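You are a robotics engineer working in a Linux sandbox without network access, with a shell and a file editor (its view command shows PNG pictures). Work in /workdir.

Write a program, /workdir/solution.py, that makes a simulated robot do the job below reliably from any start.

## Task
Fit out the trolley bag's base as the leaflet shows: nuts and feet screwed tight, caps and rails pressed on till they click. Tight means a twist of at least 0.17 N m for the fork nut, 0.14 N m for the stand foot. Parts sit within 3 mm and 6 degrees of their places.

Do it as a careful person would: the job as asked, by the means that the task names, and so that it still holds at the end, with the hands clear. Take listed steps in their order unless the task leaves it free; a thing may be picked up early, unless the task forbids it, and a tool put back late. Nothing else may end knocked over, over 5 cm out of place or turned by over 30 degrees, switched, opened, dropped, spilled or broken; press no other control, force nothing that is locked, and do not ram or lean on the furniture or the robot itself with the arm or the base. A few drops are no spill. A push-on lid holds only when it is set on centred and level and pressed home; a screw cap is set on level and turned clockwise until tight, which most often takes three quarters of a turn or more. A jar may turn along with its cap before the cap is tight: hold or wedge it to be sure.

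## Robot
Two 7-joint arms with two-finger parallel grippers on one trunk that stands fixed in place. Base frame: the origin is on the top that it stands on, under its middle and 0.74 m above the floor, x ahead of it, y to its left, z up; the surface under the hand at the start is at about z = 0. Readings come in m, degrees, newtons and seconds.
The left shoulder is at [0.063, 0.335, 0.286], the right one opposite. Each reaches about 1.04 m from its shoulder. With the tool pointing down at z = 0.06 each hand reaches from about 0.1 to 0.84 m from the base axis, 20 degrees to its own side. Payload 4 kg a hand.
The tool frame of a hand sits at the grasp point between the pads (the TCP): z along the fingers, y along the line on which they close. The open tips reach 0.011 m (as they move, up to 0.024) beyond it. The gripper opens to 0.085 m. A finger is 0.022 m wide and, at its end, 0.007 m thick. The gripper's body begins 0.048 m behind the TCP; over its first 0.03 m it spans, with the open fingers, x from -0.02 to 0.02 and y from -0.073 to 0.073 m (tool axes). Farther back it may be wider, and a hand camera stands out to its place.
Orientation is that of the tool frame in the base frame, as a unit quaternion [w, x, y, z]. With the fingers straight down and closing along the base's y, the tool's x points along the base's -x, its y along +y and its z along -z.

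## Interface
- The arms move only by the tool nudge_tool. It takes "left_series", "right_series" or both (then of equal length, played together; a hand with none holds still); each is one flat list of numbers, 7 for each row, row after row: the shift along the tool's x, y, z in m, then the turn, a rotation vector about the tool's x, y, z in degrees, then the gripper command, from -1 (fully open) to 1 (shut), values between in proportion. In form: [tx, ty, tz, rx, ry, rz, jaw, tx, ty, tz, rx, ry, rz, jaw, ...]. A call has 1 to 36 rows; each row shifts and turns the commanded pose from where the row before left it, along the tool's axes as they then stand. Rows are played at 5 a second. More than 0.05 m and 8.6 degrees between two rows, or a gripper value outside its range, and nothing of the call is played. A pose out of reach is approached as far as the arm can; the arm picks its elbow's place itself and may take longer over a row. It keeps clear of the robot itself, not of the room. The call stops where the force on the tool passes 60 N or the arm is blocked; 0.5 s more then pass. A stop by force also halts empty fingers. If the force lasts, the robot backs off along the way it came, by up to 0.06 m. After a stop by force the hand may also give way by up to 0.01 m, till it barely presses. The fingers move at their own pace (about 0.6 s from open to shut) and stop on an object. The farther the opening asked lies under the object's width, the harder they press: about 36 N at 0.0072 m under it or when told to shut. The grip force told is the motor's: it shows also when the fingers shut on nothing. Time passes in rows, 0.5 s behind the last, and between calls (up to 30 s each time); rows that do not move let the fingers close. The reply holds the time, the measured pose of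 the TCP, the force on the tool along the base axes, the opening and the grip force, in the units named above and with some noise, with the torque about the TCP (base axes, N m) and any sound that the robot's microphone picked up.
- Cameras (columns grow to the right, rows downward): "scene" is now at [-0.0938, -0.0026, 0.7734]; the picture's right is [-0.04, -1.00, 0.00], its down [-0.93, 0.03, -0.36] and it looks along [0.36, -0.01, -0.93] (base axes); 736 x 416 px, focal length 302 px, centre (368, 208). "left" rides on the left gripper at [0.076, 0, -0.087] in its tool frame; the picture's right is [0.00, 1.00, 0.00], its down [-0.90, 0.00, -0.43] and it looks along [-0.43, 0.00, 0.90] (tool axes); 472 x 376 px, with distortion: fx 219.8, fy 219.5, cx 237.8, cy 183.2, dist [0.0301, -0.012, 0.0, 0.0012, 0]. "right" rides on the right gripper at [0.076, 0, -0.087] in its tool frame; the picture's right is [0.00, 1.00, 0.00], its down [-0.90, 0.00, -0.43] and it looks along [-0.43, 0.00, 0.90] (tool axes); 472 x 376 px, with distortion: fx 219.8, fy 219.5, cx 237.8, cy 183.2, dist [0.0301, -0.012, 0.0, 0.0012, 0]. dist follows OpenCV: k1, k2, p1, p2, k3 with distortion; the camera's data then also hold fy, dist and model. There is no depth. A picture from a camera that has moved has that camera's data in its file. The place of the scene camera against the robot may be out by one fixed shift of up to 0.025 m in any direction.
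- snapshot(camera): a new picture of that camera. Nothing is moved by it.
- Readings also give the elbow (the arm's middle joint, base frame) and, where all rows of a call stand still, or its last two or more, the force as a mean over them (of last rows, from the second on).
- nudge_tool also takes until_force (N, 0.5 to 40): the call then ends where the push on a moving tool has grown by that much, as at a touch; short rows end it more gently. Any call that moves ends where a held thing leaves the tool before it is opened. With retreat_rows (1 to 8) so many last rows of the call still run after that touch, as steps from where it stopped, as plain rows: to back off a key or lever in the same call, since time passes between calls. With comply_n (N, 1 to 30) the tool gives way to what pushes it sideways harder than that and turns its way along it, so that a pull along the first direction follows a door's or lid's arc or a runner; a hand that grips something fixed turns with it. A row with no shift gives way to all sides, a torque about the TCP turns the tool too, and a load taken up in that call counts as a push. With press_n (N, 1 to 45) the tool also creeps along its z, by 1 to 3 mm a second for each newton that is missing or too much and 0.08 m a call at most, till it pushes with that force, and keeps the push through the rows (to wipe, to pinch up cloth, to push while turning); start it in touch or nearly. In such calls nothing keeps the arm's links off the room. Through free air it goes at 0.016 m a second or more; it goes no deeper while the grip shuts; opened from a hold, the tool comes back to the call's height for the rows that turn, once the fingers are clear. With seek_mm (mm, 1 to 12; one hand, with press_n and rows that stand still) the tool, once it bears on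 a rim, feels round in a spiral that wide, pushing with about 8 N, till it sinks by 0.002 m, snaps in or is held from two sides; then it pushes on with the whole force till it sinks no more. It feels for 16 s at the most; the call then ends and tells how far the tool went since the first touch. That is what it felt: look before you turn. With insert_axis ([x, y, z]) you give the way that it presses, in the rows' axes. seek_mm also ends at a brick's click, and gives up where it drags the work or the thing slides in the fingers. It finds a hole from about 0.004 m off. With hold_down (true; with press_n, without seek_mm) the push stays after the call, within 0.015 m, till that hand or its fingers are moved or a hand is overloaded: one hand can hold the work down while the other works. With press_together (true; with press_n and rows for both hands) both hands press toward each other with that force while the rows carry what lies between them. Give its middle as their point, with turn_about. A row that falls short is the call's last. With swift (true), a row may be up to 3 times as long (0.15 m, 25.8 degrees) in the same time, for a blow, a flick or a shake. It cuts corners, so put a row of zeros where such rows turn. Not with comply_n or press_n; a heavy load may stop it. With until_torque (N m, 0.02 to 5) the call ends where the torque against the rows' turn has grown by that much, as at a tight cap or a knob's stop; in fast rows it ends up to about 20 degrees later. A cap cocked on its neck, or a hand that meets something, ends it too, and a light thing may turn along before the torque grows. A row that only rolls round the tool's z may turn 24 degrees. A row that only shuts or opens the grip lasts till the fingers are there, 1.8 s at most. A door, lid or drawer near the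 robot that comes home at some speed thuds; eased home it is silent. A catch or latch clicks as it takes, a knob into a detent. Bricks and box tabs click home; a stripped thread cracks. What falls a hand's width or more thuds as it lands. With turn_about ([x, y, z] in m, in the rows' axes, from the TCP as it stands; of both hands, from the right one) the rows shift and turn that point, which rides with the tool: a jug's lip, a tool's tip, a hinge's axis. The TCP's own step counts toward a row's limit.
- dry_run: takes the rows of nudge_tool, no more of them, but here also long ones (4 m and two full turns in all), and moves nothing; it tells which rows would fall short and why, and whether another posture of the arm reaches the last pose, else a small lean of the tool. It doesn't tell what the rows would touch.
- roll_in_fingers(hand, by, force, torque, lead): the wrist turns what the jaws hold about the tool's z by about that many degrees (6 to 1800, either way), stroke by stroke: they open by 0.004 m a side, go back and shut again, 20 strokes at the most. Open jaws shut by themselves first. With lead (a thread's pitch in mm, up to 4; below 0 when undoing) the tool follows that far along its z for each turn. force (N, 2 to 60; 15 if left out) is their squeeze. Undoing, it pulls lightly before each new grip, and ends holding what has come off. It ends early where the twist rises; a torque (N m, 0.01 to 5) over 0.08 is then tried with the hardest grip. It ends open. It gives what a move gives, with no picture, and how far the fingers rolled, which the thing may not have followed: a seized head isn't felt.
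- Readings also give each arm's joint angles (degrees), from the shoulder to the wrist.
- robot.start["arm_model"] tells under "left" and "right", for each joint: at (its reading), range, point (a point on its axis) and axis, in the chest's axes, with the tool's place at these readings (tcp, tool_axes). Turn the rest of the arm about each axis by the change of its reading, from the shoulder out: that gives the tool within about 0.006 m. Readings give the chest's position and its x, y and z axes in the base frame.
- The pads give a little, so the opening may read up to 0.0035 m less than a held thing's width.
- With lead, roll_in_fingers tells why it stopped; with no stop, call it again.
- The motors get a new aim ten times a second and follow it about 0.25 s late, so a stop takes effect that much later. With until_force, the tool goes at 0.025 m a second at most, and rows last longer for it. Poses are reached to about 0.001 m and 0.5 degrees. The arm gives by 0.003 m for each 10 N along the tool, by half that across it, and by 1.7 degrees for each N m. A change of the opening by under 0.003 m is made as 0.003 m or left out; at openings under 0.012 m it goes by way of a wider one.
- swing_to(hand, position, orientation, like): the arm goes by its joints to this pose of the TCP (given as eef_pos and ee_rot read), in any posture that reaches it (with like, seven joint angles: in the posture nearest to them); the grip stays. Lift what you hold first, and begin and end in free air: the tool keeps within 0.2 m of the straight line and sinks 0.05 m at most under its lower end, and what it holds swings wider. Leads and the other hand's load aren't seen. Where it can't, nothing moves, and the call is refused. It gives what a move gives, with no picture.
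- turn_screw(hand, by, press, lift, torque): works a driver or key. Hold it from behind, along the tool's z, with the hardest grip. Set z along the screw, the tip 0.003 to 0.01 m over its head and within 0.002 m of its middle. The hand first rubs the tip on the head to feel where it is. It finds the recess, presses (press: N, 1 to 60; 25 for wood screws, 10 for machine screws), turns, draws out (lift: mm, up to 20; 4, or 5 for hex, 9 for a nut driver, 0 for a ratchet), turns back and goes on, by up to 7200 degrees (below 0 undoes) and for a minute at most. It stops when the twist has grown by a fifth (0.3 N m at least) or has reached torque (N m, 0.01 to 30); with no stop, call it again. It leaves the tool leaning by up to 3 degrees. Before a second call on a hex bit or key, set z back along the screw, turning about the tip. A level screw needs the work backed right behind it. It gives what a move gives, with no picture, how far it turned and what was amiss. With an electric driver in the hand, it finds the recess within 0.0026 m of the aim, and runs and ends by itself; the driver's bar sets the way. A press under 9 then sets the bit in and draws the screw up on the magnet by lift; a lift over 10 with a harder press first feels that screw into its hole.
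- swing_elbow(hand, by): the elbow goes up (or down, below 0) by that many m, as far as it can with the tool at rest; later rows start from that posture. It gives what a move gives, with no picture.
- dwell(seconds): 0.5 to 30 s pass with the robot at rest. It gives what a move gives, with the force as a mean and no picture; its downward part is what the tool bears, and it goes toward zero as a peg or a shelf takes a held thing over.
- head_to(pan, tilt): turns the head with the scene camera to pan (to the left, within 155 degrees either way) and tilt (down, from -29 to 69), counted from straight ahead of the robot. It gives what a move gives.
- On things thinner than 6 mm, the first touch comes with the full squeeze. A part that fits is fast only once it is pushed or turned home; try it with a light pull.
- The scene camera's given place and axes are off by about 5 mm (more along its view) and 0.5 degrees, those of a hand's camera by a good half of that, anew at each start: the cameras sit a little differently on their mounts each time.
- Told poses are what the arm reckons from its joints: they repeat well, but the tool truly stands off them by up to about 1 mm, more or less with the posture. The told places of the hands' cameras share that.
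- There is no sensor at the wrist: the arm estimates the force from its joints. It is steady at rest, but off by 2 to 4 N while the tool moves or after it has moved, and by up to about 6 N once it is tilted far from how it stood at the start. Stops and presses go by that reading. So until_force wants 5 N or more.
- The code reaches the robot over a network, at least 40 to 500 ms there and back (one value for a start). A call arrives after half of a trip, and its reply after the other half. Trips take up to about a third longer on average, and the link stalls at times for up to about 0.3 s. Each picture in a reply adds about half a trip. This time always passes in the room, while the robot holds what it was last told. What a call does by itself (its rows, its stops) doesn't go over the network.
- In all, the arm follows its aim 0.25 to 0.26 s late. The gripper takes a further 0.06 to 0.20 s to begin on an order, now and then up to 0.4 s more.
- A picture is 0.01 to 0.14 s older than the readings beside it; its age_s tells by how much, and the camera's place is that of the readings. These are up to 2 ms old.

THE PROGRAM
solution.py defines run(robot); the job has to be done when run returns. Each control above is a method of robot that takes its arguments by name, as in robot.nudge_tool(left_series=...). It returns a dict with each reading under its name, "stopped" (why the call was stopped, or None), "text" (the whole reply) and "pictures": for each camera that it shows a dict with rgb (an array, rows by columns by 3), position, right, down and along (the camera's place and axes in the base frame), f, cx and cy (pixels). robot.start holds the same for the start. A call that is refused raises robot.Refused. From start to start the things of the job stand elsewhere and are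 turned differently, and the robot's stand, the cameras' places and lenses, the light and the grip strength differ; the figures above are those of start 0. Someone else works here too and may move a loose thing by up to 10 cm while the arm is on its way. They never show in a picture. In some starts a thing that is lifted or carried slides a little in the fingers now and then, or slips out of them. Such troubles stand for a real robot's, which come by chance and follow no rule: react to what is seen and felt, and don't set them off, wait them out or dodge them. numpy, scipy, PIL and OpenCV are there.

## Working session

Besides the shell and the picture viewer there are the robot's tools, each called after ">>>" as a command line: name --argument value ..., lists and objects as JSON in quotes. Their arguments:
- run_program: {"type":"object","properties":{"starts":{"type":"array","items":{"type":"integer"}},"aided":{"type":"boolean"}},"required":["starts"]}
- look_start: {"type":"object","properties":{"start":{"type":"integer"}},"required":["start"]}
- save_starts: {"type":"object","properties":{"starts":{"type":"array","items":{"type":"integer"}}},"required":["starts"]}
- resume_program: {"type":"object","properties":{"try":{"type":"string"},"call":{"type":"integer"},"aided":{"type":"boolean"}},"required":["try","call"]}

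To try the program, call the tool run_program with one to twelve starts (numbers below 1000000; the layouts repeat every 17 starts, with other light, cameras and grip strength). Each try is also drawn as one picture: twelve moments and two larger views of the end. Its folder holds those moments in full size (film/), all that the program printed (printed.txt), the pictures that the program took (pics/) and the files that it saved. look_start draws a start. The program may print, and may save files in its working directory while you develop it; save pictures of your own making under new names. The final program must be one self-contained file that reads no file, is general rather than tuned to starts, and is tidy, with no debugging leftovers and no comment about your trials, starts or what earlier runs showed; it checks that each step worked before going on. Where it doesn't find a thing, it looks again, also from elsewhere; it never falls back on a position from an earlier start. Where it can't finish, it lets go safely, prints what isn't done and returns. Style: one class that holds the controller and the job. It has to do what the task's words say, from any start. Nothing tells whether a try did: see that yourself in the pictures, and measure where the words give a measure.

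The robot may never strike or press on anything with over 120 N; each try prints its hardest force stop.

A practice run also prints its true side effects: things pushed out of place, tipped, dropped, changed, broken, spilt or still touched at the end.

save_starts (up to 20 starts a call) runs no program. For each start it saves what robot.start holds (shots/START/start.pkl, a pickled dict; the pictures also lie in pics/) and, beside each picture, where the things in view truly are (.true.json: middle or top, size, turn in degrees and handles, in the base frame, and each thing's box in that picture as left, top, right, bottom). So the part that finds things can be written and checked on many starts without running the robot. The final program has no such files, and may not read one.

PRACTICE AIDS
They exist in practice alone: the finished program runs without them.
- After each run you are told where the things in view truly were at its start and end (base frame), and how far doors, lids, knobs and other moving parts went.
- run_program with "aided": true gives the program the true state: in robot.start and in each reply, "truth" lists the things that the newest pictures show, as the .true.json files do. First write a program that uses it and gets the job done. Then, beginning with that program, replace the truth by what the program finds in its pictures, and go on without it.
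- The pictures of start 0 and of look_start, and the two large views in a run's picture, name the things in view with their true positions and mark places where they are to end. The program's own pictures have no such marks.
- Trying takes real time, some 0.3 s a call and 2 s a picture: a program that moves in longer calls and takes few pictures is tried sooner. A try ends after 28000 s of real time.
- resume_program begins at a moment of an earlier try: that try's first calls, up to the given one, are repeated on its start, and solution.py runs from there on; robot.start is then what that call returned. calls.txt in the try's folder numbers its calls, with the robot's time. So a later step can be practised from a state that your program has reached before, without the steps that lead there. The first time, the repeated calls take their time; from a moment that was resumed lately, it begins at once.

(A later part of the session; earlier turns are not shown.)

```bash
cd /workdir && cat src/d_arm.py src/g_job.py
```

```text
# ---------------------------------------------------------------- the arms

def other_hand(hand):
    return HANDS[hand == "left"]


def make_arm(model, chest):
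    """The arm's joint axes with all joints at zero, in the base frame."""
    undo, axes, points = pose_of(chest), [], []
    for at, point, axis in zip(model["at"], np.array(model["point"]), np.array(model["axis"])):
        axes.append(undo[:3, :3] @ unit(axis))
        points.append(carry(undo, point))
        undo = undo @ pose_of(point) @ turn(axis, -at) @ pose_of(-point)
    axes, points = np.array(axes), np.array(points)
    tool = undo @ pose_of(model["tcp"], np.array(model["tool_axes"]).T)
    return Bag(axes=axes, points=points, tool=tool, signs=np.sign(axes.sum(1)), limits=np.array(model["range"]),
               shoulder=np.r_[points[0, :2], points[1, 2]], upper=points[3, 2] - points[1, 2],
               fore=points[5, 2] - points[3, 2], wrist=tool[2, 3] - points[5, 2])


def forward(arm, joints):
    """The tool's pose, and the shoulder, elbow and wrist, at these joint angles."""
    pose, places = np.eye(4), []
    for angle, point, axis in zip(np.radians(joints), arm.points, arm.axes):
        places.append(pose[:3, :3] @ point + pose[:3, 3])
        spin = rotation(axis * angle)
        pose = pose @ pose_of(point - spin @ point, spin)
    return pose @ arm.tool, np.array(places)[1::2]


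def postures(arm, tool, swivels):
    """Joint angles and elbow places that reach the pose, with the elbow swung from straight up by each angle."""
    line = tool[:3, 3] - arm.wrist * tool[:3, 2] - arm.shoulder
    span = np.linalg.norm(line)
    if not 0.2 < span < arm.upper + arm.fore - 0.01:
        return np.zeros((0, 7)), np.zeros((0, 3))
    along = (span ** 2 + arm.upper ** 2 - arm.fore ** 2) / (2 * span)
    side = unit(np.cross(line, Z) + 1e-9)
    swivels = np.radians(swivels)[:, None]
    upper = line / span * along + math.sqrt(arm.upper ** 2 - along ** 2) * (
        np.cos(swivels) * np.cross(side, line / span) + np.sin(swivels) * side)
    found = []
    for lean in (1, -1):
        q1 = np.arctan2(lean * upper[:, 1], lean * upper[:, 0])
        q2 = lean * np.arccos(upper[:, 2] / arm.upper)
        frame = Rotation.from_euler("ZY", np.c_[q1, q2])
        fore = frame.inv().apply(line - upper)
        q3, q4 = np.arctan2(fore[:, 1], fore[:, 0]), np.arccos(fore[:, 2] / arm.fore)
        rest = (frame * Rotation.from_euler("ZY", np.c_[q3, q4])).inv().as_matrix() @ tool[:3, :3] @ arm.tool[:3, :3].T
        for bend in (1, -1):
            found.append(np.c_[q1, q2, q3, q4, np.arctan2(bend * rest[:, 1, 2], bend * rest[:, 0, 2]),
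                               bend * np.arccos(rest[:, 2, 2].clip(-1, 1)),
                               np.arctan2(bend * rest[:, 2, 1], -bend * rest[:, 2, 0])])
    return np.degrees(np.vstack(found)) * arm.signs, np.tile(arm.shoulder + upper, (4, 1))


def tip_reach(width):
    """How far the finger tips reach beyond the TCP at this opening."""
    return (math.sqrt(57.5 ** 2 - (width / MM / 2 - 5.7) ** 2) - 33) * MM


@functools.lru_cache(None)
def hand_model(millimetres):
    """The hand at this opening in the tool frame: the pieces that its camera sees, and points all over it."""
    def both_sides(half, outline):
        return [np.array([(x, side * y, z) for x in (-half, half) for y, z in outline]) * MM for side in (1, -1)]

    gap, tip = millimetres / 2, tip_reach(millimetres * MM) / MM
    knuckle = 60 + 15 * millimetres / 85
    fingers = (both_sides(11, [(gap, tip), (gap + 7.3, tip), (gap, tip - 38), (gap + 7.3, tip - 38)])
               + both_sides(8, [(gap + 7, tip - 4), (gap + 14, tip - 12), (gap + 16, tip - 45), (gap + 2, tip - 45)]))
    links = (both_sides(14, [(gap + 10, tip - 42), (gap + 31, tip - 45), (knuckle, -67), (knuckle - 8, -92), (30, -80)])
             + both_sides(19.5, [(gap, tip - 43), (gap + 15, tip - 43), (22, -66), (5, -62)]))
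    palm = [box(-16, 16, -20, 20, -80, -48), lathe([(38, -170), (38, -72), (25, -60)], sides=12)]
    fittings = [box(30, 97, -15, 15, -118, -84), box(-55, -28, -22, 22, -118, -84), box(0, 80, -44, 44, -168, -140)]
    return Bag(shape=make_shape(fingers + links + palm, spacing=100), fingers=skin(fingers, 4),
               body=skin(links + palm + fittings, 12))


# ---------------------------------------------------------------- the controller and the job

OPEN = 0.085
TRAVEL_HEIGHT = 0.125
APPROACH = 0.055
MAX_LEAN = 58
ROOMY = 0.024
TOUCH = 6
TIGHT = {NUT: 0.25, FOOT: 0.2}
CAMERA = pose_of((0.0763, 0, -0.0866), np.array([[0, 1, 0], [-0.9028, 0, -0.4301], [-0.4301, 0, 0.9028]]).T)
MAST = [(np.array(a), np.array(b), radius) for a, b, radius in (
    ((0, 0, 0), (0, 0, 0.05), 0.055), ((0.045, 0, 0.125), (-0.08, 0, 0.1), 0.047), ((0, 0, 0.13), (-0.17, 0, 0.7), 0.04))]
SPIRAL = np.array([(math.sin(2.4 * k), math.cos(2.4 * k)) for k in range(12)]) * np.arange(12)[:, None] ** 0.5 * MM
STRIDES = {PIN: (1.1, 0.6), AXLE_CAP: (0.3, 0.3)}
CELLS = np.mgrid[-0.33:0.24:0.02, -0.61:0.62:0.02, 0:1].T[0]


class Stuck(Exception):
    """A step that didn't work."""


class Fitter:
    def __init__(self, robot):
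        self.robot = robot
        self.state = dict(robot.start)
        self.arms = {hand: make_arm(robot.start["arm_model"][hand], robot.start["chest position"]) for hand in HANDS}
        self.jaws = dict.fromkeys(HANDS, OPEN)
        self.aims = {hand: self.tool(hand) for hand in HANDS}
        self.parked = set()
        self.resting = {hand: self.links(hand, self.ranked_postures(hand, self.park_pose(hand))[0][1]) for hand in HANDS}
        self.mounts = {camera: np.eye(4) for camera in (*HANDS, "scene")}
        self.offsets = {hand: (self.tool(hand) @ CAMERA)[:3, 3] - robot.start["pictures"][hand]["position"] for hand in HANDS}
        self.pan = None
        self.slots = make_slots()
        self.parts = []
        self.unseen = np.ones(CELLS.shape[:2])
        self.held = None
        self.clicks = 0
        self.failures = []

    # ------------------------------------------------------------ talking to the robot

    def call(self, control, **arguments):
        try:
            reply = getattr(self.robot, control)(**arguments)
        except self.robot.Refused as refusal:
            raise Stuck(str(refusal)) from None
        self.state.update(reply)
        self.clicks += bool(re.search(r"heard:.*(snap|click)", reply["text"]))
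        if self.held and self.width(self.held.hand) < self.held.width - 0.008:
            self.lose()
        return reply

    def lose(self):
        held, self.held = self.held, None
        self.aims[held.hand] = self.tool(held.hand)
        self.suspect(self.tool(held.hand)[:3, 3])
        raise Stuck(f"the {held.kind.name} slipped out of the fingers")

    def tool(self, hand):
        return pose_of(self.state[hand + "_eef_pos"], Rotation.from_quat(np.roll(self.state[hand + "_ee_rot"], -1)).as_matrix())

    def joints(self, hand):
        return np.array(self.state[hand + "_joint angles"])

    def width(self, hand):
        return self.state[hand + "_gripper_width"]

    def note_aim(self, hand, pose):
        """Notes where the arm is told to be. It lands a little off each time, so one reading only nudges that."""
        tool = self.tool(hand)
        distance, angle = apart(pose, tool)
        self.aims[hand] = twisted(pose, 0.15 * twist_between(pose, tool)) if distance < 3 * MM and angle < 2 else tool

    def play(self, hand, rows, **options):
        """Plays rows of a shift, a turn and an opening."""
        self.parked.discard(hand)
        for first in range(0, len(rows), 36):
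            batch = np.array(rows[first:first + 36], float)
            self.jaws[hand] = batch[-1, 6]
            batch[:, 6] = np.clip(1 - 2 * batch[:, 6] / OPEN, -1, 1)
            reply = self.call("nudge_tool", **{hand + "_series": batch.ravel().tolist()}, **options)
            if reply["stopped"]:
                break
        return reply

    def slide(self, hand, goal, step=0.025, opening=None, **options):
        """Moves in a straight line; returns why it stopped short, if it did."""
        start = self.aims[hand]
        change = inverse(start) @ goal
        spin = rotation_vector(change)
        count = max(1, math.ceil(max(np.linalg.norm(change[:3, 3]) / step, np.degrees(np.linalg.norm(spin)) / 8)))
        opening = self.jaws[hand] if opening is None else opening
        stopped = self.play(hand, [[*rotation(-spin * k / count) @ change[:3, 3] / count, *np.degrees(spin) / count, opening]
                                   for k in range(count)], **options)["stopped"]
        way = twist_between(start, goal)
        got = twist_between(start, self.tool(hand))[:3] @ way[:3] / (way[:3] @ way[:3] + 1e-12)
        self.note_aim(hand, twisted(start, way * got) if stopped else goal)
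        return stopped

    def feel(self, hand, goal, step=0.005):
        """Moves in a straight line till something is touched; returns how far short of the goal it ends."""
        way = unit(goal[:3, 3] - self.aims[hand][:3, 3])
        self.slide(hand, goal, step, until_force=TOUCH)
        return (goal[:3, 3] - self.tool(hand)[:3, 3]) @ way

    def press(self, hand, force):
        self.play(hand, [[0] * 7] * 5, press_n=force)
        self.aims[hand] = self.aims[hand] @ shift(z=(inverse(self.aims[hand]) @ self.tool(hand))[2, 3])

    def grip(self, hand, opening):
        return self.play(hand, [[0] * 6 + [opening]])

    # ------------------------------------------------------------ what is in the way

    def things(self, but=None):
        """The shapes and poses of the loose and the mounted parts."""
        return ([(part.kind.shape, part.pose) for part in self.parts if part is not but]
                + [(slot.kind.shape, self.pan @ slot.pose) for slot in self.slots if slot.filled and slot is not but])

    def obstacles(self, but=None):
        bench = () if self.pan is None else (TABLE, PAN, STUDS, BOARD, HOLDERS)
        return [(shape, self.pan) for shape in bench] + self.things(but)

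    def links(self, hand, joints):
        """The arm as capsules from its foot to its finger tips."""
        tool, (shoulder, elbow, wrist) = forward(self.arms[hand], joints)
        return [(shoulder * (1, 1, 0), shoulder, 0.055), (shoulder, elbow, 0.062), (elbow, wrist, 0.05),
                (wrist, carry(tool, -0.15 * Z), 0.045), (carry(tool, (0.015, 0, -0.13)), carry(tool, -0.04 * Z), 0.085)]

    def has_room(self, points, obstacles, gap):
        """Whether the points keep that far from all the obstacles."""
        points = points[points[:, 2] < TRAVEL_HEIGHT + gap]
        if not len(points):
            return True
        low, high = points.min(0), points.max(0)
        for shape, pose in obstacles:
            middle = carry(pose, shape.middle)
            if np.linalg.norm(middle - middle.clip(low, high)) < shape.radius + gap and gap_to(shape, pose, points, gap) < gap:
                return False
        return True

    def hand_has_room(self, tool, opening, obstacles, gap, back=0.0):
        """Whether the hand keeps that gap at the pose, and on its way there from farther back."""
        model, way = hand_model(round(opening / MM)), np.arange(0, back + MM, APPROACH / 3)[:, None, None] * Z
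        return all(self.has_room(carry(tool, (points - way).reshape(-1, 3)), obstacles, gap + spare)
                   for points, spare in ((model.fingers, 0), (model.body, 0.003)))

    def arm_gap(self, hand, joints, other_links, body):
        """How much nearer the arm and these points of its hand might come to the robot itself or the furniture."""
        def furniture(points, least):
            return 1 if self.pan is None else gap_to(BACKDROP, self.pan, points, least + ROOMY) - least

        own = self.links(hand, joints)
        gaps = [along_segment(a, b, body).min() - radius for a, b, radius in MAST + other_links + own[:2]]
        gaps.append(furniture(body, 0.004))
        for index, (start, end, thickness) in enumerate(own[1:4]):
            spine, others = np.linspace(start, end, 8), MAST + other_links + own[:1] * (index == 2)
            gaps += [spine[:, 2].min() - thickness - (0.05 if index == 2 else 0.11), furniture(spine, 0.06)]
            gaps += [along_segment(a, b, spine).min() - radius - thickness for a, b, radius in others]
        return min(gaps)

    def ranked_postures(self, hand, tool, start=None):
        """(cost, joints) of the postures that reach the pose, easiest first; the way from `start` counts too."""
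        arm, swivels = self.arms[hand], np.arange(-60.0, 61, 15)
        joints = postures(arm, tool, swivels)[0]
        spare = np.minimum(joints - arm.limits[:, 0], arm.limits[:, 1] - joints)
        rolls = np.abs(joints[:, [2, 4]])
        cost = (np.resize(np.abs(swivels), len(joints)) / 15 + (rolls / 60 + np.maximum(0, rolls - 110) / 4).sum(1)
                + (np.maximum(0, (20, 20, 20, 8, 20, 15, 20) - spare) / 4).sum(1))
        if start is not None:
            cost += np.abs(joints - start).max(1, initial=0) / 40
        return [(cost[k], joints[k]) for k in np.argsort(cost) if spare[k].min() > 1.5]

    def posture(self, hand, tool, opening, start=None, within=360):
        """The easiest posture for the pose that keeps clear, or None."""
        model = hand_model(round(opening / MM))
        body = carry(tool, np.vstack([model.body, model.fingers[::8]]))
        for cost, joints in self.ranked_postures(hand, tool, start)[:3]:
            if start is None or np.abs(joints - start).max() < within:
                gap = self.arm_gap(hand, joints, self.resting[other_hand(hand)], body)
                if gap > 0:
                    return Bag(cost=cost, joints=joints, cramped=12 * max(0, 1 - gap / ROOMY) ** 2)
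        return None

    def outline(self, hand):
        """Points on the hand and what it holds, in the tool frame."""
        model = hand_model(round(self.width(hand) / MM))
        load = [carry(self.held.in_hand, self.held.kind.skin)] if self.held and self.held.hand == hand else []
        return np.vstack([model.body, model.fingers[::4], *load])

    # ------------------------------------------------------------ getting about

    def raised(self, hand, tool, height=TRAVEL_HEIGHT):
        return moved(tool, Z * max(0, height - carry(tool, self.outline(hand))[:, 2].min()))

    def swing_is_clear(self, hand, start, end):
        """Whether the arm can turn its joints from start to end, where it may be as cramped as it is at either."""
        points, other = self.outline(hand), other_hand(hand)
        other_links, obstacles = self.links(other, self.joints(other)), self.obstacles()

        def cloud(joints):
            return carry(forward(self.arms[hand], joints)[0], points)

        least = min(0.008, *(self.arm_gap(hand, joints, other_links, cloud(joints)) - 0.004 for joints in (start, end)))
        for joints in np.linspace(start, end, 2 + int(np.abs(end - start).max() / 5))[1:]:
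            body = cloud(joints)
            if (body[:, 2].min() < 0.09 or not self.has_room(body, obstacles, 0.015)
                    or self.arm_gap(hand, joints, other_links, body) < least):
                return False
        return True

    def swings(self, hand, start, goal, like=None):
        """Yields the postures at the pose to which the way is clear, of those like the given one."""
        for _, joints in self.ranked_postures(hand, goal, start if like is None else like)[:5]:
            if (like is None or np.abs(joints - like).max() < 100) and self.swing_is_clear(hand, start, joints):
                yield joints

    def swing(self, hand, goal, like=None):
        """Swings to the pose if there is a clear way; returns whether it got there."""
        for joints in self.swings(hand, self.joints(hand), goal, like):
            self.parked.discard(hand)
            held = self.held
            try:
                self.call("swing_to", hand=hand, position=goal[:3, 3].tolist(), like=joints.tolist(),
                          orientation=np.roll(Rotation.from_matrix(goal[:3, :3]).as_quat(), 1).tolist())
            except Stuck:
                if held is not self.held:
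                    raise
                continue
            self.note_aim(hand, goal)
            return self.is_at(hand, goal)
        return False

    def is_at(self, hand, pose, within=0.004):
        return apart(self.tool(hand), pose)[0] < within

    def lift(self, hand, height=TRAVEL_HEIGHT):
        """Raises the hand; where the arm is too cramped for that, it first draws back along the fingers."""
        for _ in range(2):
            lifted = self.raised(hand, self.aims[hand], height)
            if self.is_at(hand, lifted) or not self.ranked_postures(hand, lifted):
                return
            self.slide(hand, lifted)
            if not self.is_at(hand, lifted, 0.015):
                self.slide(hand, self.aims[hand] @ shift(z=-APPROACH))

    def travel(self, hand, goal, like=None, make_way=True):
        """Lifts the hand clear, takes it over and lets it down to the pose."""
        if make_way:
            self.park(other_hand(hand))
        for height in TRAVEL_HEIGHT + np.array([0, 0.05, 0.12]):
            self.lift(hand, height)
            if self.swing(hand, self.raised(hand, goal, height), like):
                break
        else:
            self.detour(hand, goal, like)
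        if not self.is_at(hand, goal):
            self.slide(hand, goal)

    def detour(self, hand, goal, like):
        """Swings to above the pose by way of a stop in the open."""
        ends = [self.raised(hand, goal, TRAVEL_HEIGHT + more) for more in (0, 0.05)]
        stops = [shift(x, SIDES[hand] * y, 0.3) @ pointing_down(yaw)
                 for x, y in ((0.42, 0.3), (0.35, 0.05), (0.4, -0.2)) for yaw in (180, 90, -90)]
        for stop in stops:
            onward = [(joints, end) for joints in itertools.islice(self.swings(hand, self.joints(hand), stop), 2)
                      for end in ends if next(self.swings(hand, joints, end, like), None) is not None]
            if onward and self.swing(hand, stop, onward[0][0]) and self.swing(hand, onward[0][1], like):
                return
        raise Stuck(f"the {hand} hand finds no clear way")

    def park_pose(self, hand):
        return shift(0.27, SIDES[hand] * 0.58, 0.33) @ pointing_down(SIDES[hand] * -60)

    def park(self, hand):
        if hand not in self.parked:
            self.travel(hand, self.park_pose(hand), make_way=False)
            self.parked.add(hand)
            self.resting[hand] = self.links(hand, self.joints(hand))
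```

```bash
cd /workdir && cat src/h_see.py src/i_plan.py
```

```text
    # ------------------------------------------------------------ taking pictures

    def shoot(self, camera):
        picture = self.call("snapshot", camera=camera)["pictures"][camera]
        view = make_view({**picture, "position": picture["position"] + self.offsets.get(camera, 0 * Z)}, self.mounts[camera])
        view.tool = self.tool(camera) if camera in HANDS else None
        view.hands = [(hand_model(round(self.width(hand) / MM)).shape, self.tool(hand)) for hand in HANDS]
        if self.held:
            view.hands.append((self.held.kind.shape, self.tool(self.held.hand) @ self.held.in_hand))
        view.links = MAST + [link for hand in HANDS for link in self.links(hand, self.joints(hand))[:5 - (hand == camera)]]
        return view

    def look(self, camera):
        view = self.shoot(camera)
        read_colours(view, self.pan)
        return view

    def in_sight(self, hand, joints, target):
        """Whether the robot itself leaves the hand's camera a free line to the target."""
        line = np.linspace((forward(self.arms[hand], joints)[0] @ CAMERA)[:3, 3], target, 20)
        return all(along_segment(a, b, line).min() > radius - 0.005
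                   for a, b, radius in MAST + self.resting[other_hand(hand)] + self.links(hand, joints)[:3])

    def look_at(self, hands, target, distance, options):
        """Looks at the target from the easiest of the options, (cost, yaw, pitch); returns the view, or None."""
        best, sight_line = None, CAMERA[:3, :3] @ unit((0, -0.33, 1))
        for (cost, yaw, pitch), hand in itertools.product(sorted(options), hands):
            cost += 3 * (other_hand(hand) not in self.parked)
            tool = pose_of(target) @ pointing_down(yaw, pitch) @ pose_of(-distance * sight_line - CAMERA[:3, 3])
            if (best and cost > best[0]) or not self.hand_has_room(tool, OPEN, self.obstacles(), 0.03):
                continue
            reach = self.posture(hand, tool, OPEN, self.joints(hand))
            cost += reach.cost + reach.cramped if reach else np.inf
            if (cost < (best[0] if best else np.inf) and self.in_sight(hand, reach.joints, target)
                    and self.posture(hand, self.raised(hand, tool), OPEN, reach.joints, 60)):
                best = cost, hand, tool, reach.joints
        if not best:
            return None
        _, hand, tool, joints = best
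        if self.jaws[hand] < OPEN:
            self.lift(hand)
            self.grip(hand, OPEN)
        try:
            self.travel(hand, tool, joints)
        except Stuck:
            return None
        return self.look(hand)

    def overlook(self, hand, pose, like):
        """Looks at where the hand is to go, from higher up and, if there is room, from the side."""
        vantages = [self.raised(hand, pose @ shift(y=sideways)) for sideways in (0.05, -0.05)]
        vantages.sort(key=lambda vantage: apart(vantage, self.tool(hand))[0])
        roomy = [vantage for vantage in vantages if (reach := self.posture(hand, vantage, OPEN, like, 70)) and reach.cramped < 2]
        self.travel(hand, roomy[0] if roomy else self.raised(hand, pose), like)
        return self.look(hand)

    def descend(self, hand, pose):
        """Moves over the pose and down to it."""
        above = self.raised(hand, pose)
        if apart(above, pose)[0] > 0.02:
            self.slide(hand, above)
        self.slide(hand, pose, 0.018)
        if not self.is_at(hand, pose, 0.01):
            raise Stuck(f"the {hand} hand doesn't get down to its work")

    # ------------------------------------------------------------ finding the pan

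    def find_pan(self):
        """Finds the pan roughly with the scene camera, turning the head if need be."""
        pan, tilt = self.state["head pan, tilt"]
        for turned in (0, 20, -20):
            if turned:
                self.call("head_to", pan=pan + turned, tilt=tilt)
            pose = spot_pan(self.shoot("scene"))
            if pose is not None:
                self.pan = pose
                return
        raise Stuck("the pan is not in sight")

    def calibrate(self, hand):
        """Finds the pan and how the hand's camera sits, from views all round; returns the pan's pose and the views."""
        side, facing = SIDES[hand], heading(self.pan[:3, 3] - self.arms[hand].shoulder)
        close = [self.look_at([hand], self.pan[:3, 3], 0.24, [
            (abs(more) / 15 + abs(steeper) / 10, facing + side * yaw + more, pitch + steeper)
            for more in range(-45, 46, 15) for steeper in (0, -10, 10)]) for yaw, pitch in ((-60, 0), (-150, 15), (-240, -10))]
        wide = [self.look_at([hand], carry(self.pan, (x, side * y, -0.027)), 0.33, [
            (abs(pitch - 10) / 15, yaw, pitch) for yaw in range(0, 360, 30) for pitch in (-20, -5, 10, 25)])
            for x, y in ((0.1, 0.32), (-0.15, 0.2))]
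        close, views = [view for view in close if view], [view for view in close + wide if view]
        if len(close) < 2:
            raise Stuck(f"the {hand} hand gets no view of the pan")
        belief, camera = (self.pan, stiffness((30, 30, 0.2, 0.05, 0.05, 5))), stiffness((2.5, 2.5, 5, 0.3, 0.3, 0.3))
        for view in views:
            view.matter = redness(view)
        fit = refine(PAN, self.pan, close, (30, 20, 12, 6), belief, camera=camera)
        for view in views:
            view.pose = view.told @ fit.mount
        fit = refine(PAN, fit.pose, views, (8, 4, 3, 2), belief, camera=camera)
        for view in views:
            view.matter = 1 - view.matter
        fit = refine(FITTED_PAN, fit.pose, views, (3, 2, 2), belief, camera=camera)
        if fit.share < 0.4:
            raise Stuck(f"the {hand} hand's camera doesn't make out the pan")
        self.mounts[hand] = fit.mount
        return fit.pose, views

    def survey(self):
        """Finds the pan and the parts that lie in plain view."""
        for hand in HANDS:
            self.park(hand)
        self.find_pan()
        scene, pans, views = self.look("scene"), [], []
        for hand in HANDS:
            pan, seen = self.calibrate(hand)
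            self.pan, pans, views = levelled(pan), pans + [pan], views + seen
        self.pan = levelled(np.mean(pans, axis=0))
        fixed, camera = (self.pan, stiffness([0.01] * 6)), stiffness((15, 15, 15, 0.5, 0.5, 0.5))
        scene.matter = redness(scene)
        refine(PAN, self.pan, [scene], (16, 8, 4, 2), fixed, camera=camera)
        scene.matter = None
        self.mounts["scene"] = refine(make_shape(PAN.pieces + BOARD.pieces, spacing=5), self.pan, [scene], (4, 2, 2), fixed,
                                      camera=camera).mount
        for view in (*views, scene):
            read_colours(view, self.pan)
        self.study([*views, scene])

    def sight_pan(self, slot, views):
        """The pan's pose as these views of a slot show it."""
        near = tuple(other for other in self.slots
                     if other.done and other is not slot and apart(other.pose, slot.pose)[0] < 0.1)
        others = [(part.kind.shape, part.pose) for part in self.parts] + [
            (other.kind.shape, self.pan @ other.pose) for other in self.slots if other.filled and other not in near]
        red = [Bag(**{**vars(view), "matter": redness(view)}) for view in views]
        fit = max((refine(assembly(near), self.pan, red, reaches, (self.pan, stiffness((3, 3, 0.6, 0.1, 0.1, 1))), others)
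                   for reaches in ((3, 2, 2), (12, 6, 3, 2))), key=lambda fit: fit.share - apart(fit.pose, self.pan)[0] / 0.1)
        self.log("  pan share", fit.share, fit.length)  #D
        if fit.share < 0.35:
            self.find_pan()
            raise Stuck("the pan isn't where it was")
        self.pan = levelled(fit.pose)
        if slot.kind in (WHEEL, PIN, AXLE_CAP):
            belief = fit.pose, stiffness((0.5, 0.5, 0.3, 0.05, 0.05, 0.2))
            plain = [Bag(**{**vars(view), "matter": None}) for view in views]
            fit = refine(assembly(tuple(slot.hosts), False), fit.pose, plain, (3, 2), belief, others)
        return fit.pose

    def standoff(self, slot, pan, views):
        """How far the views show the slot's part to stand out of its seat; None if it isn't there."""
        seat, way = pan @ slot.pose, pan[:3, :3] @ slot.way
        others = [(other.kind.shape, pan @ other.pose) for other in self.slots if other.filled and other is not slot]
        hold, plain = stiffness((0.6, 0.6, 0.6, 1, 1, 1)), [Bag(**{**vars(view), "matter": None}) for view in views]
        fits = [refine(slot.kind.shape, start, plain, (2, 2), (start, hold), others)
                for start in (moved(seat, -way * out) for out in np.arange(0, 15, 2) * MM)]
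        self.log("  standoff", np.array([fit.share for fit in fits]), fits[0].length)  #D
        best = max(fits, key=lambda fit: fit.share + 0.15 * (fit is fits[0]))
        return (seat[:3, 3] - best.pose[:3, 3]) @ way if best.share > 0.3 else None

    def sight_held(self, view, grounded=False):
        """Finds anew how the part lies between the fingers.

        One picture doesn't tell its depth: a part on the ground is sought sideways, and a carried one downwards.
        """
        held = self.held
        riding = [Bag(**{**vars(view), "pose": inverse(view.tool) @ view.pose, "blind": None, "matter": None})]
        fingers = [(hand_model(round(self.width(held.hand) / MM)).shape, np.eye(4))]
        axes = aligning(Z, unit(-view.tool[2, :3] * (1, 0, 1) + 1e-6 * Z)) @ turn(Y, 90 * grounded)
        hold, pivot = stiffness((0.08, 0.1, 0.5, 0.1, 0.4, 0.1), axes), carry(held.in_hand, held.kind.shape.middle) * Z
        best = None
        for slid, tipped in itertools.product((0, 3, -3, 6), (0, 4, -4, 9, -9)):
            start = pose_of(pivot + axes[:3, 2] * slid * MM) @ turn(Y, tipped) @ pose_of(-pivot) @ held.in_hand
            fit = refine(held.kind.shape, start, riding, (3, 2, 2), (start, hold), fingers, swell=0.5)
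            distance, angle = apart(fit.pose, held.in_hand)
            fit.merit = fit.share - 0.018 * (distance / MM + angle)
            best = max(best or fit, fit, key=lambda fit: fit.merit)
            if best.merit > 0.75:
                break
        self.log("  held share", best.share, best.length)  #D
        if best.share > 0.4:
            held.in_hand = best.pose

    # ------------------------------------------------------------ finding the parts

    def lacking(self, kind):
        return (kind.count - sum(part.kind is kind for part in self.parts)
                - sum(slot.kind is kind and slot.filled for slot in self.slots))

    def showing(self, views, points, but=None):
        """The finest views that show most of the points, weighed for what lies there, and what may hide it."""
        middle, things = points.mean(0), self.things(but)
        others = [(PAN, self.pan)] + [(shape, pose) for shape, pose in things
                                      if np.linalg.norm(carry(pose, shape.middle) - middle) < 0.15]
        views = sorted((view for view in views if visible(view, points, others).mean() > 0.55),
                       key=lambda view: pixel_size(view, middle))[:3]
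        views = [view for view in views if pixel_size(view, middle) < 2.2 * pixel_size(views[0], middle)]
        for view in views:
            weigh(view, things)
        return views, others

    def recognise(self, views, place, reach, kinds=KINDS):
        """Adds the part that lies near the place, if there is one."""
        views, others = self.showing(views, place + 0.01 * np.array([0 * X, X, -X, Y, -Y]))
        kinds = [kind for kind in kinds if any(slot.kind is kind and not slot.filled for slot in self.slots)]
        fits = identify(views, place, self.pan, others, kinds, reach) if views and kinds else []
        part = max(fits, key=lambda fit: fit.score * (1 if self.lacking(fit.kind) > 0 else 0.85), default=None)
        if part and plausible(part) and any(stands_out(part, view) for view in views):
            part.grain, part.visited = pixel_size(views[0], place), False
            self.parts.append(part)

    def recheck(self, part, views, closely):
        """Sees whether the part still lies as known, and learns more of it from finer views."""
        middle = carry(part.pose, part.kind.shape.middle)
        shown, others = self.showing(views, carry(part.pose, part.kind.skin[::3]), part)
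        if not shown:
            return
        grain = pixel_size(shown[0], middle)
        if not closely or grain > 0.7 * part.grain:
            if part.cradle is None:
                fit = examine(part.kind, part.pose, shown, self.pan, others, part.rest, slack=0.005)
            else:
                fit = examine_cradle(part.kind, part.cradle, shown, self.pan, others)
            if plausible(fit) and fit.share > min(0.55, part.share - 0.15) and grain < 1.2 * part.grain:
                vars(part).update(vars(fit))
                return
            if grain >= 1.2 * part.grain and fit.cover > 0:
                return
        self.parts.remove(part)
        self.recognise(views, middle, 0.016)

    def study(self, views, closely=False):
        """Brings what is known of the loose parts up to date."""
        for part in list(self.parts):
            self.recheck(part, views, closely)
        for kind, pose in CRADLES:
            place = carry(self.pan @ pose, kind.shape.middle)
            if self.lacking(kind) > 0 and all(np.linalg.norm(carry(part.pose, part.kind.shape.middle) - place) > 0.02
                                              for part in self.parts):
                self.recognise(views, place, 0.004, [kind])
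        tried = []
        for view in views:
            while True:
                weigh(view, self.things())
                places = [place for place in blobs(view, self.pan) if all(np.linalg.norm(place - old) > 0.015 for old in tried)]
                if not places:
                    break
                tried.append(places[0])
                self.recognise(views, places[0], 0.036)
        cells = self.cells()
        for view in views:
            seen = visible(view, cells, [(PAN, self.pan)] + self.things())
            missed = ramp(np.linalg.norm(cells - view.pose[:3, 3], axis=1) / view.focal[0], 0.8 * MM, 4.5 * MM).clip(0.05)
            self.unseen *= np.where(seen, missed, 1).reshape(self.unseen.shape)

    def cells(self):
        cells = carry(self.pan, CELLS.reshape(-1, 3))
        return np.c_[cells[:, :2], ground_under(self.pan, cells) + 0.01]

    def suspect(self, place):
        """Notes that a part may now lie anywhere, most likely near the place."""
        distance = np.linalg.norm((self.cells() - place)[:, :2], axis=1).reshape(self.unseen.shape)
        self.unseen += 0.2 + 3 / (1 + (distance / 0.1) ** 2)

    def forget(self, kind):
        """Forgets the parts of the kind, and all doubtful ones, so that they are sought anew."""
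        for part in [part for part in self.parts if part.kind is kind or part.share < 0.6]:
            self.parts.remove(part)
            self.suspect(part.pose[:3, 3])

    def search(self, kind, least):
        """Looks about, at least so often, till all the parts of the kind are known: at doubtful parts and unseen places."""
        for turn_number in range(14):
            if self.lacking(kind) <= 0 and turn_number >= least:
                return
            if turn_number % 5 == 0:
                self.study([self.look("scene")])
                continue
            cells = self.cells()
            likely = np.clip(1 - np.linalg.norm(np.maximum(np.abs(CELLS - (-0.03, 0, 0)) - (0.24, 0.46, 0), 0), axis=2) / 0.2, 0.1, 1)
            chances = cv2.GaussianBlur(self.unseen * likely, (0, 0), 2).ravel()
            leads = [(chances.max(), cells[chances.argmax()], None)]
            leads += [(2 if self.lacking(part.kind) < 0 else 0.1 * (part.grain > MM), carry(part.pose, part.kind.shape.middle), part)
                      for part in self.parts if not part.visited]
            _, place, part = max(leads, key=lambda lead: lead[0])
            if part:
                part.visited = True
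            else:
                self.unseen *= np.where(np.linalg.norm(cells - place, axis=1) < 0.06, 0.4, 1).reshape(self.unseen.shape)
            view = self.look_at(HANDS, place, 0.2 if part else 0.26, [
                (abs(pitch) / 12, yaw, pitch) for yaw in range(0, 360, 30) for pitch in (-35, -15, 0, 20)])
            if view:
                self.study([view], closely=True)

    # ------------------------------------------------------------ planning grasps

    def jaw_room(self, tool, width, obstacles, own):
        """How wide the fingers may stand on their way to the pose, as (cost, opening), or None."""
        if not self.hand_has_room(tool, width, obstacles, 0.5 * MM):
            return None
        for cost, margin, gap in ((0, 16, 5), (0.7, 12, 3.5), (1.5, 8, 2.2), (3, 6, 1.2)):
            opening = min(OPEN, width + margin * MM)
            if all(self.hand_has_room(moved(tool, Z * lift * MM), opening, obstacles + own, (lift + 0.4) * MM, APPROACH)
                   for lift in (gap, 0)):
                return cost, opening
        return None

    def access(self, hand, options, width, obstacles, own=(), start=None, further=lambda tool: [], load=None):
        """The easiest of the options, (cost, tool pose), at which the hand can come in and grip that width.

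        The arm must also get to the `further` poses from there, and a load must have room around it.
        """
        options = [(cost + 2 * sum(alike(tool, failed) for failed in self.failures), tool) for cost, tool in options]
        ranked = [(cost + reach[0], cost, tool) for cost, tool in options for reach in self.ranked_postures(hand, tool, start)[:1]]
        best = None
        for least, cost, tool in sorted(ranked, key=lambda entry: entry[0]):
            if best and least >= best.cost:
                break
            if load is not None and not self.has_room(carry(moved(tool, Z * 0.012), load), obstacles, 0.011):
                continue
            jaws = self.jaw_room(tool, width, obstacles, list(own))
            reach = jaws and self.posture(hand, tool, jaws[1], start)
            if not reach:
                continue
            back = tool @ shift(z=-APPROACH)
            onward = [moved(tool, Z * 0.1), back, moved(back, Z * max(0, TRAVEL_HEIGHT + 0.03 - back[2, 3])), *further(tool)]
            reaches = list(itertools.takewhile(bool, (self.posture(hand, pose, jaws[1], reach.joints, 95) for pose in onward)))
            if len(reaches) == len(onward):
                cost += jaws[0] + reach.cost + max(other.cramped for other in (reach, *reaches))
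                cost += 4 * (not self.in_sight(hand, reach.joints, tool[:3, 3]))
                if not best or cost < best.cost:
                    best = Bag(cost=cost, hand=hand, tool=tool, opening=jaws[1], joints=reach.joints)
        return best

    def pick_poses(self, part, grasp, near):
        """(cost, tool pose) for taking the part with this grasp; given an earlier pick, only those near it."""
        tools = part.pose @ part.kind.twins @ grasp.pose
        return [(grasp.cost + lean / 12, tool) for lean, tool in zip(lean_of(tools), tools)
                if lean <= MAX_LEAN and (near is None or alike(tool, near.tool))]

    def picking(self, part, hand, grasp, options):
        """The easiest of the options for taking the part."""
        return self.access(hand, options, grasp.width, self.obstacles(part), [(part.kind.shape, part.pose)], self.joints(hand))

    def placing(self, slot, hand, grasp, start=None, lean_limit=1):
        """The easiest way to bring a part so grasped into the slot."""
        def further(tool):
            rolls = (-65, -30, 30, 65) if slot.kind in TIGHT else ()
            return [self.before(slot, tool)] + [tool @ turn(Z, roll) for roll in rolls]

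        tools = self.pan @ slot.pose @ slot.kind.twins @ grasp.pose
        inward = (slot.kind is AXLE_CAP) * (tools[:, :3, 0] @ self.way(slot) < 0)
        options = [(lean / 5 + 6 * hidden, tool) for lean, hidden, tool in zip(lean_of(tools), inward, tools)
                   if lean <= lean_limit + 30 * (slot.kind is WHEEL)]
        return options and self.access(hand, options, grasp.width, self.obstacles(slot), start=start, further=further)

    def way(self, slot):
        return self.pan[:3, :3] @ slot.way

    def before(self, slot, tool):
        return moved(tool, -slot.free * self.way(slot))

    def stands(self, kind, grasp, rest):
        """(cost, tool pose) for setting the part down on that rest at the origin, upright or tipped within reason."""
        along = grasp.pose[:3, 2]
        rest = max(kind.twins[:, :3, :3] @ rest, key=lambda down: down @ along)
        full = angle_between(rest, along)
        for lean in sorted({min(full, limit) for limit in (37, 45, 52, MAX_LEAN)}):
            tipped = full - lean
            if tipped and tipped > righting_angle(kind, rest):
                continue
            pose = aligning(turn(np.cross(rest, along), tipped)[:3, :3] @ rest if tipped else rest, -Z)
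            pose[:3, 3] = -carry(pose, kind.shape.middle)
            part_low = carry(pose, kind.shape.corners)[:, 2].min()
            hand_low = min(carry(pose @ grasp.pose, hand_model(round(grasp.width / MM) + wider).fingers)[:, 2].min() for wider in (0, 6))
            drop = max(0, part_low - hand_low + 0.7 * MM)
            if drop < 4 * MM:
                yield lean / 12 + tipped / 6 + drop / MM, moved(pose @ grasp.pose, Z * (drop - part_low))

    def staging(self, kind, hand, grasp, rest, but=None, start=None):
        """The easiest way to set a part so grasped down on that rest, where both hands can get at it."""
        options = []
        for (cost, stand), place in itertools.product(self.stands(kind, grasp, rest), carry(self.pan, SPARE_PLACES)):
            one_sided = sum(not 0.23 < np.linalg.norm((place - arm.shoulder)[:2]) < 0.68 for arm in self.arms.values())
            place = pose_of((*place[:2], ground_under(self.pan, [place])[0]), self.pan[:3, :3])
            options += [(cost + 6 * one_sided, place @ turn(Z, yaw) @ stand) for yaw in range(0, 360, 30)]
        return options and self.access(hand, options, grasp.width, self.obstacles(but), start=start,
                                       load=carry(inverse(grasp.pose), kind.skin))

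    def plan_direct(self, slot, part, hand, near):
        plans = []
        for grasp in part.kind.grasps:
            if (all(grasp.cost + 3 < plan.cost for plan in plans) and (options := self.pick_poses(part, grasp, near))
                    and (place := self.placing(slot, hand, grasp)) and (pick := self.picking(part, hand, grasp, options))):
                plans.append(Bag(cost=pick.cost + place.cost, part=part, grasp=grasp, pick=pick, rest=None))
        return plans

    def plan_staged(self, part, hand, rest, near):
        ranked = []
        for grasp in part.kind.grasps:
            options = self.pick_poses(part, grasp, near)
            if options and (costs := [cost for cost, _ in self.stands(part.kind, grasp, rest)]):
                ranked.append((min(costs) + min(cost for cost, _ in options), grasp, options))
        plans = []
        for least, grasp, options in sorted(ranked, key=lambda entry: entry[0]):
            if (sum(plan.cost < least + 8 for plan in plans) < 2 and len(plans) < 6
                    and (pick := self.picking(part, hand, grasp, options))
                    and (stage := self.staging(part.kind, hand, grasp, rest, part))):
                plans.append(Bag(cost=pick.cost + stage.cost, part=part, grasp=grasp, pick=pick, rest=rest))
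        return plans

    def plan(self, slot, earlier=None):
        """How to take a part for the slot: straight there if possible, else to set it down more handily first.

        An earlier plan is only touched up: the hand keeps near where it was to go.
        """
        def cheapest(plans):
            return min(plans, default=None, key=lambda plan: (
                plan.cost + 2 * (other_hand(plan.pick.hand) not in self.parked) + 8 * (plan.part.share < 0.5)))

        def staged(rest):
            return cheapest(plan for part, hand in pairs for plan in self.plan_staged(part, hand, rest, near))

        kind, near = slot.kind, earlier and earlier.pick
        pairs = list(itertools.product([part for part in self.parts if part.kind is kind], [near.hand] if near else HANDS))
        best = cheapest(plan for part, hand in pairs for plan in self.plan_direct(slot, part, hand, near))
        if earlier:
            return best or (None if earlier.rest is None else staged(earlier.rest))
        if best and best.pick.cost > 9 and (easier := staged(kind.rests[0])) and easier.pick.cost + 5 < best.pick.cost:
            return easier
        return best or next(filter(None, map(staged, kind.rests)), None)
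```

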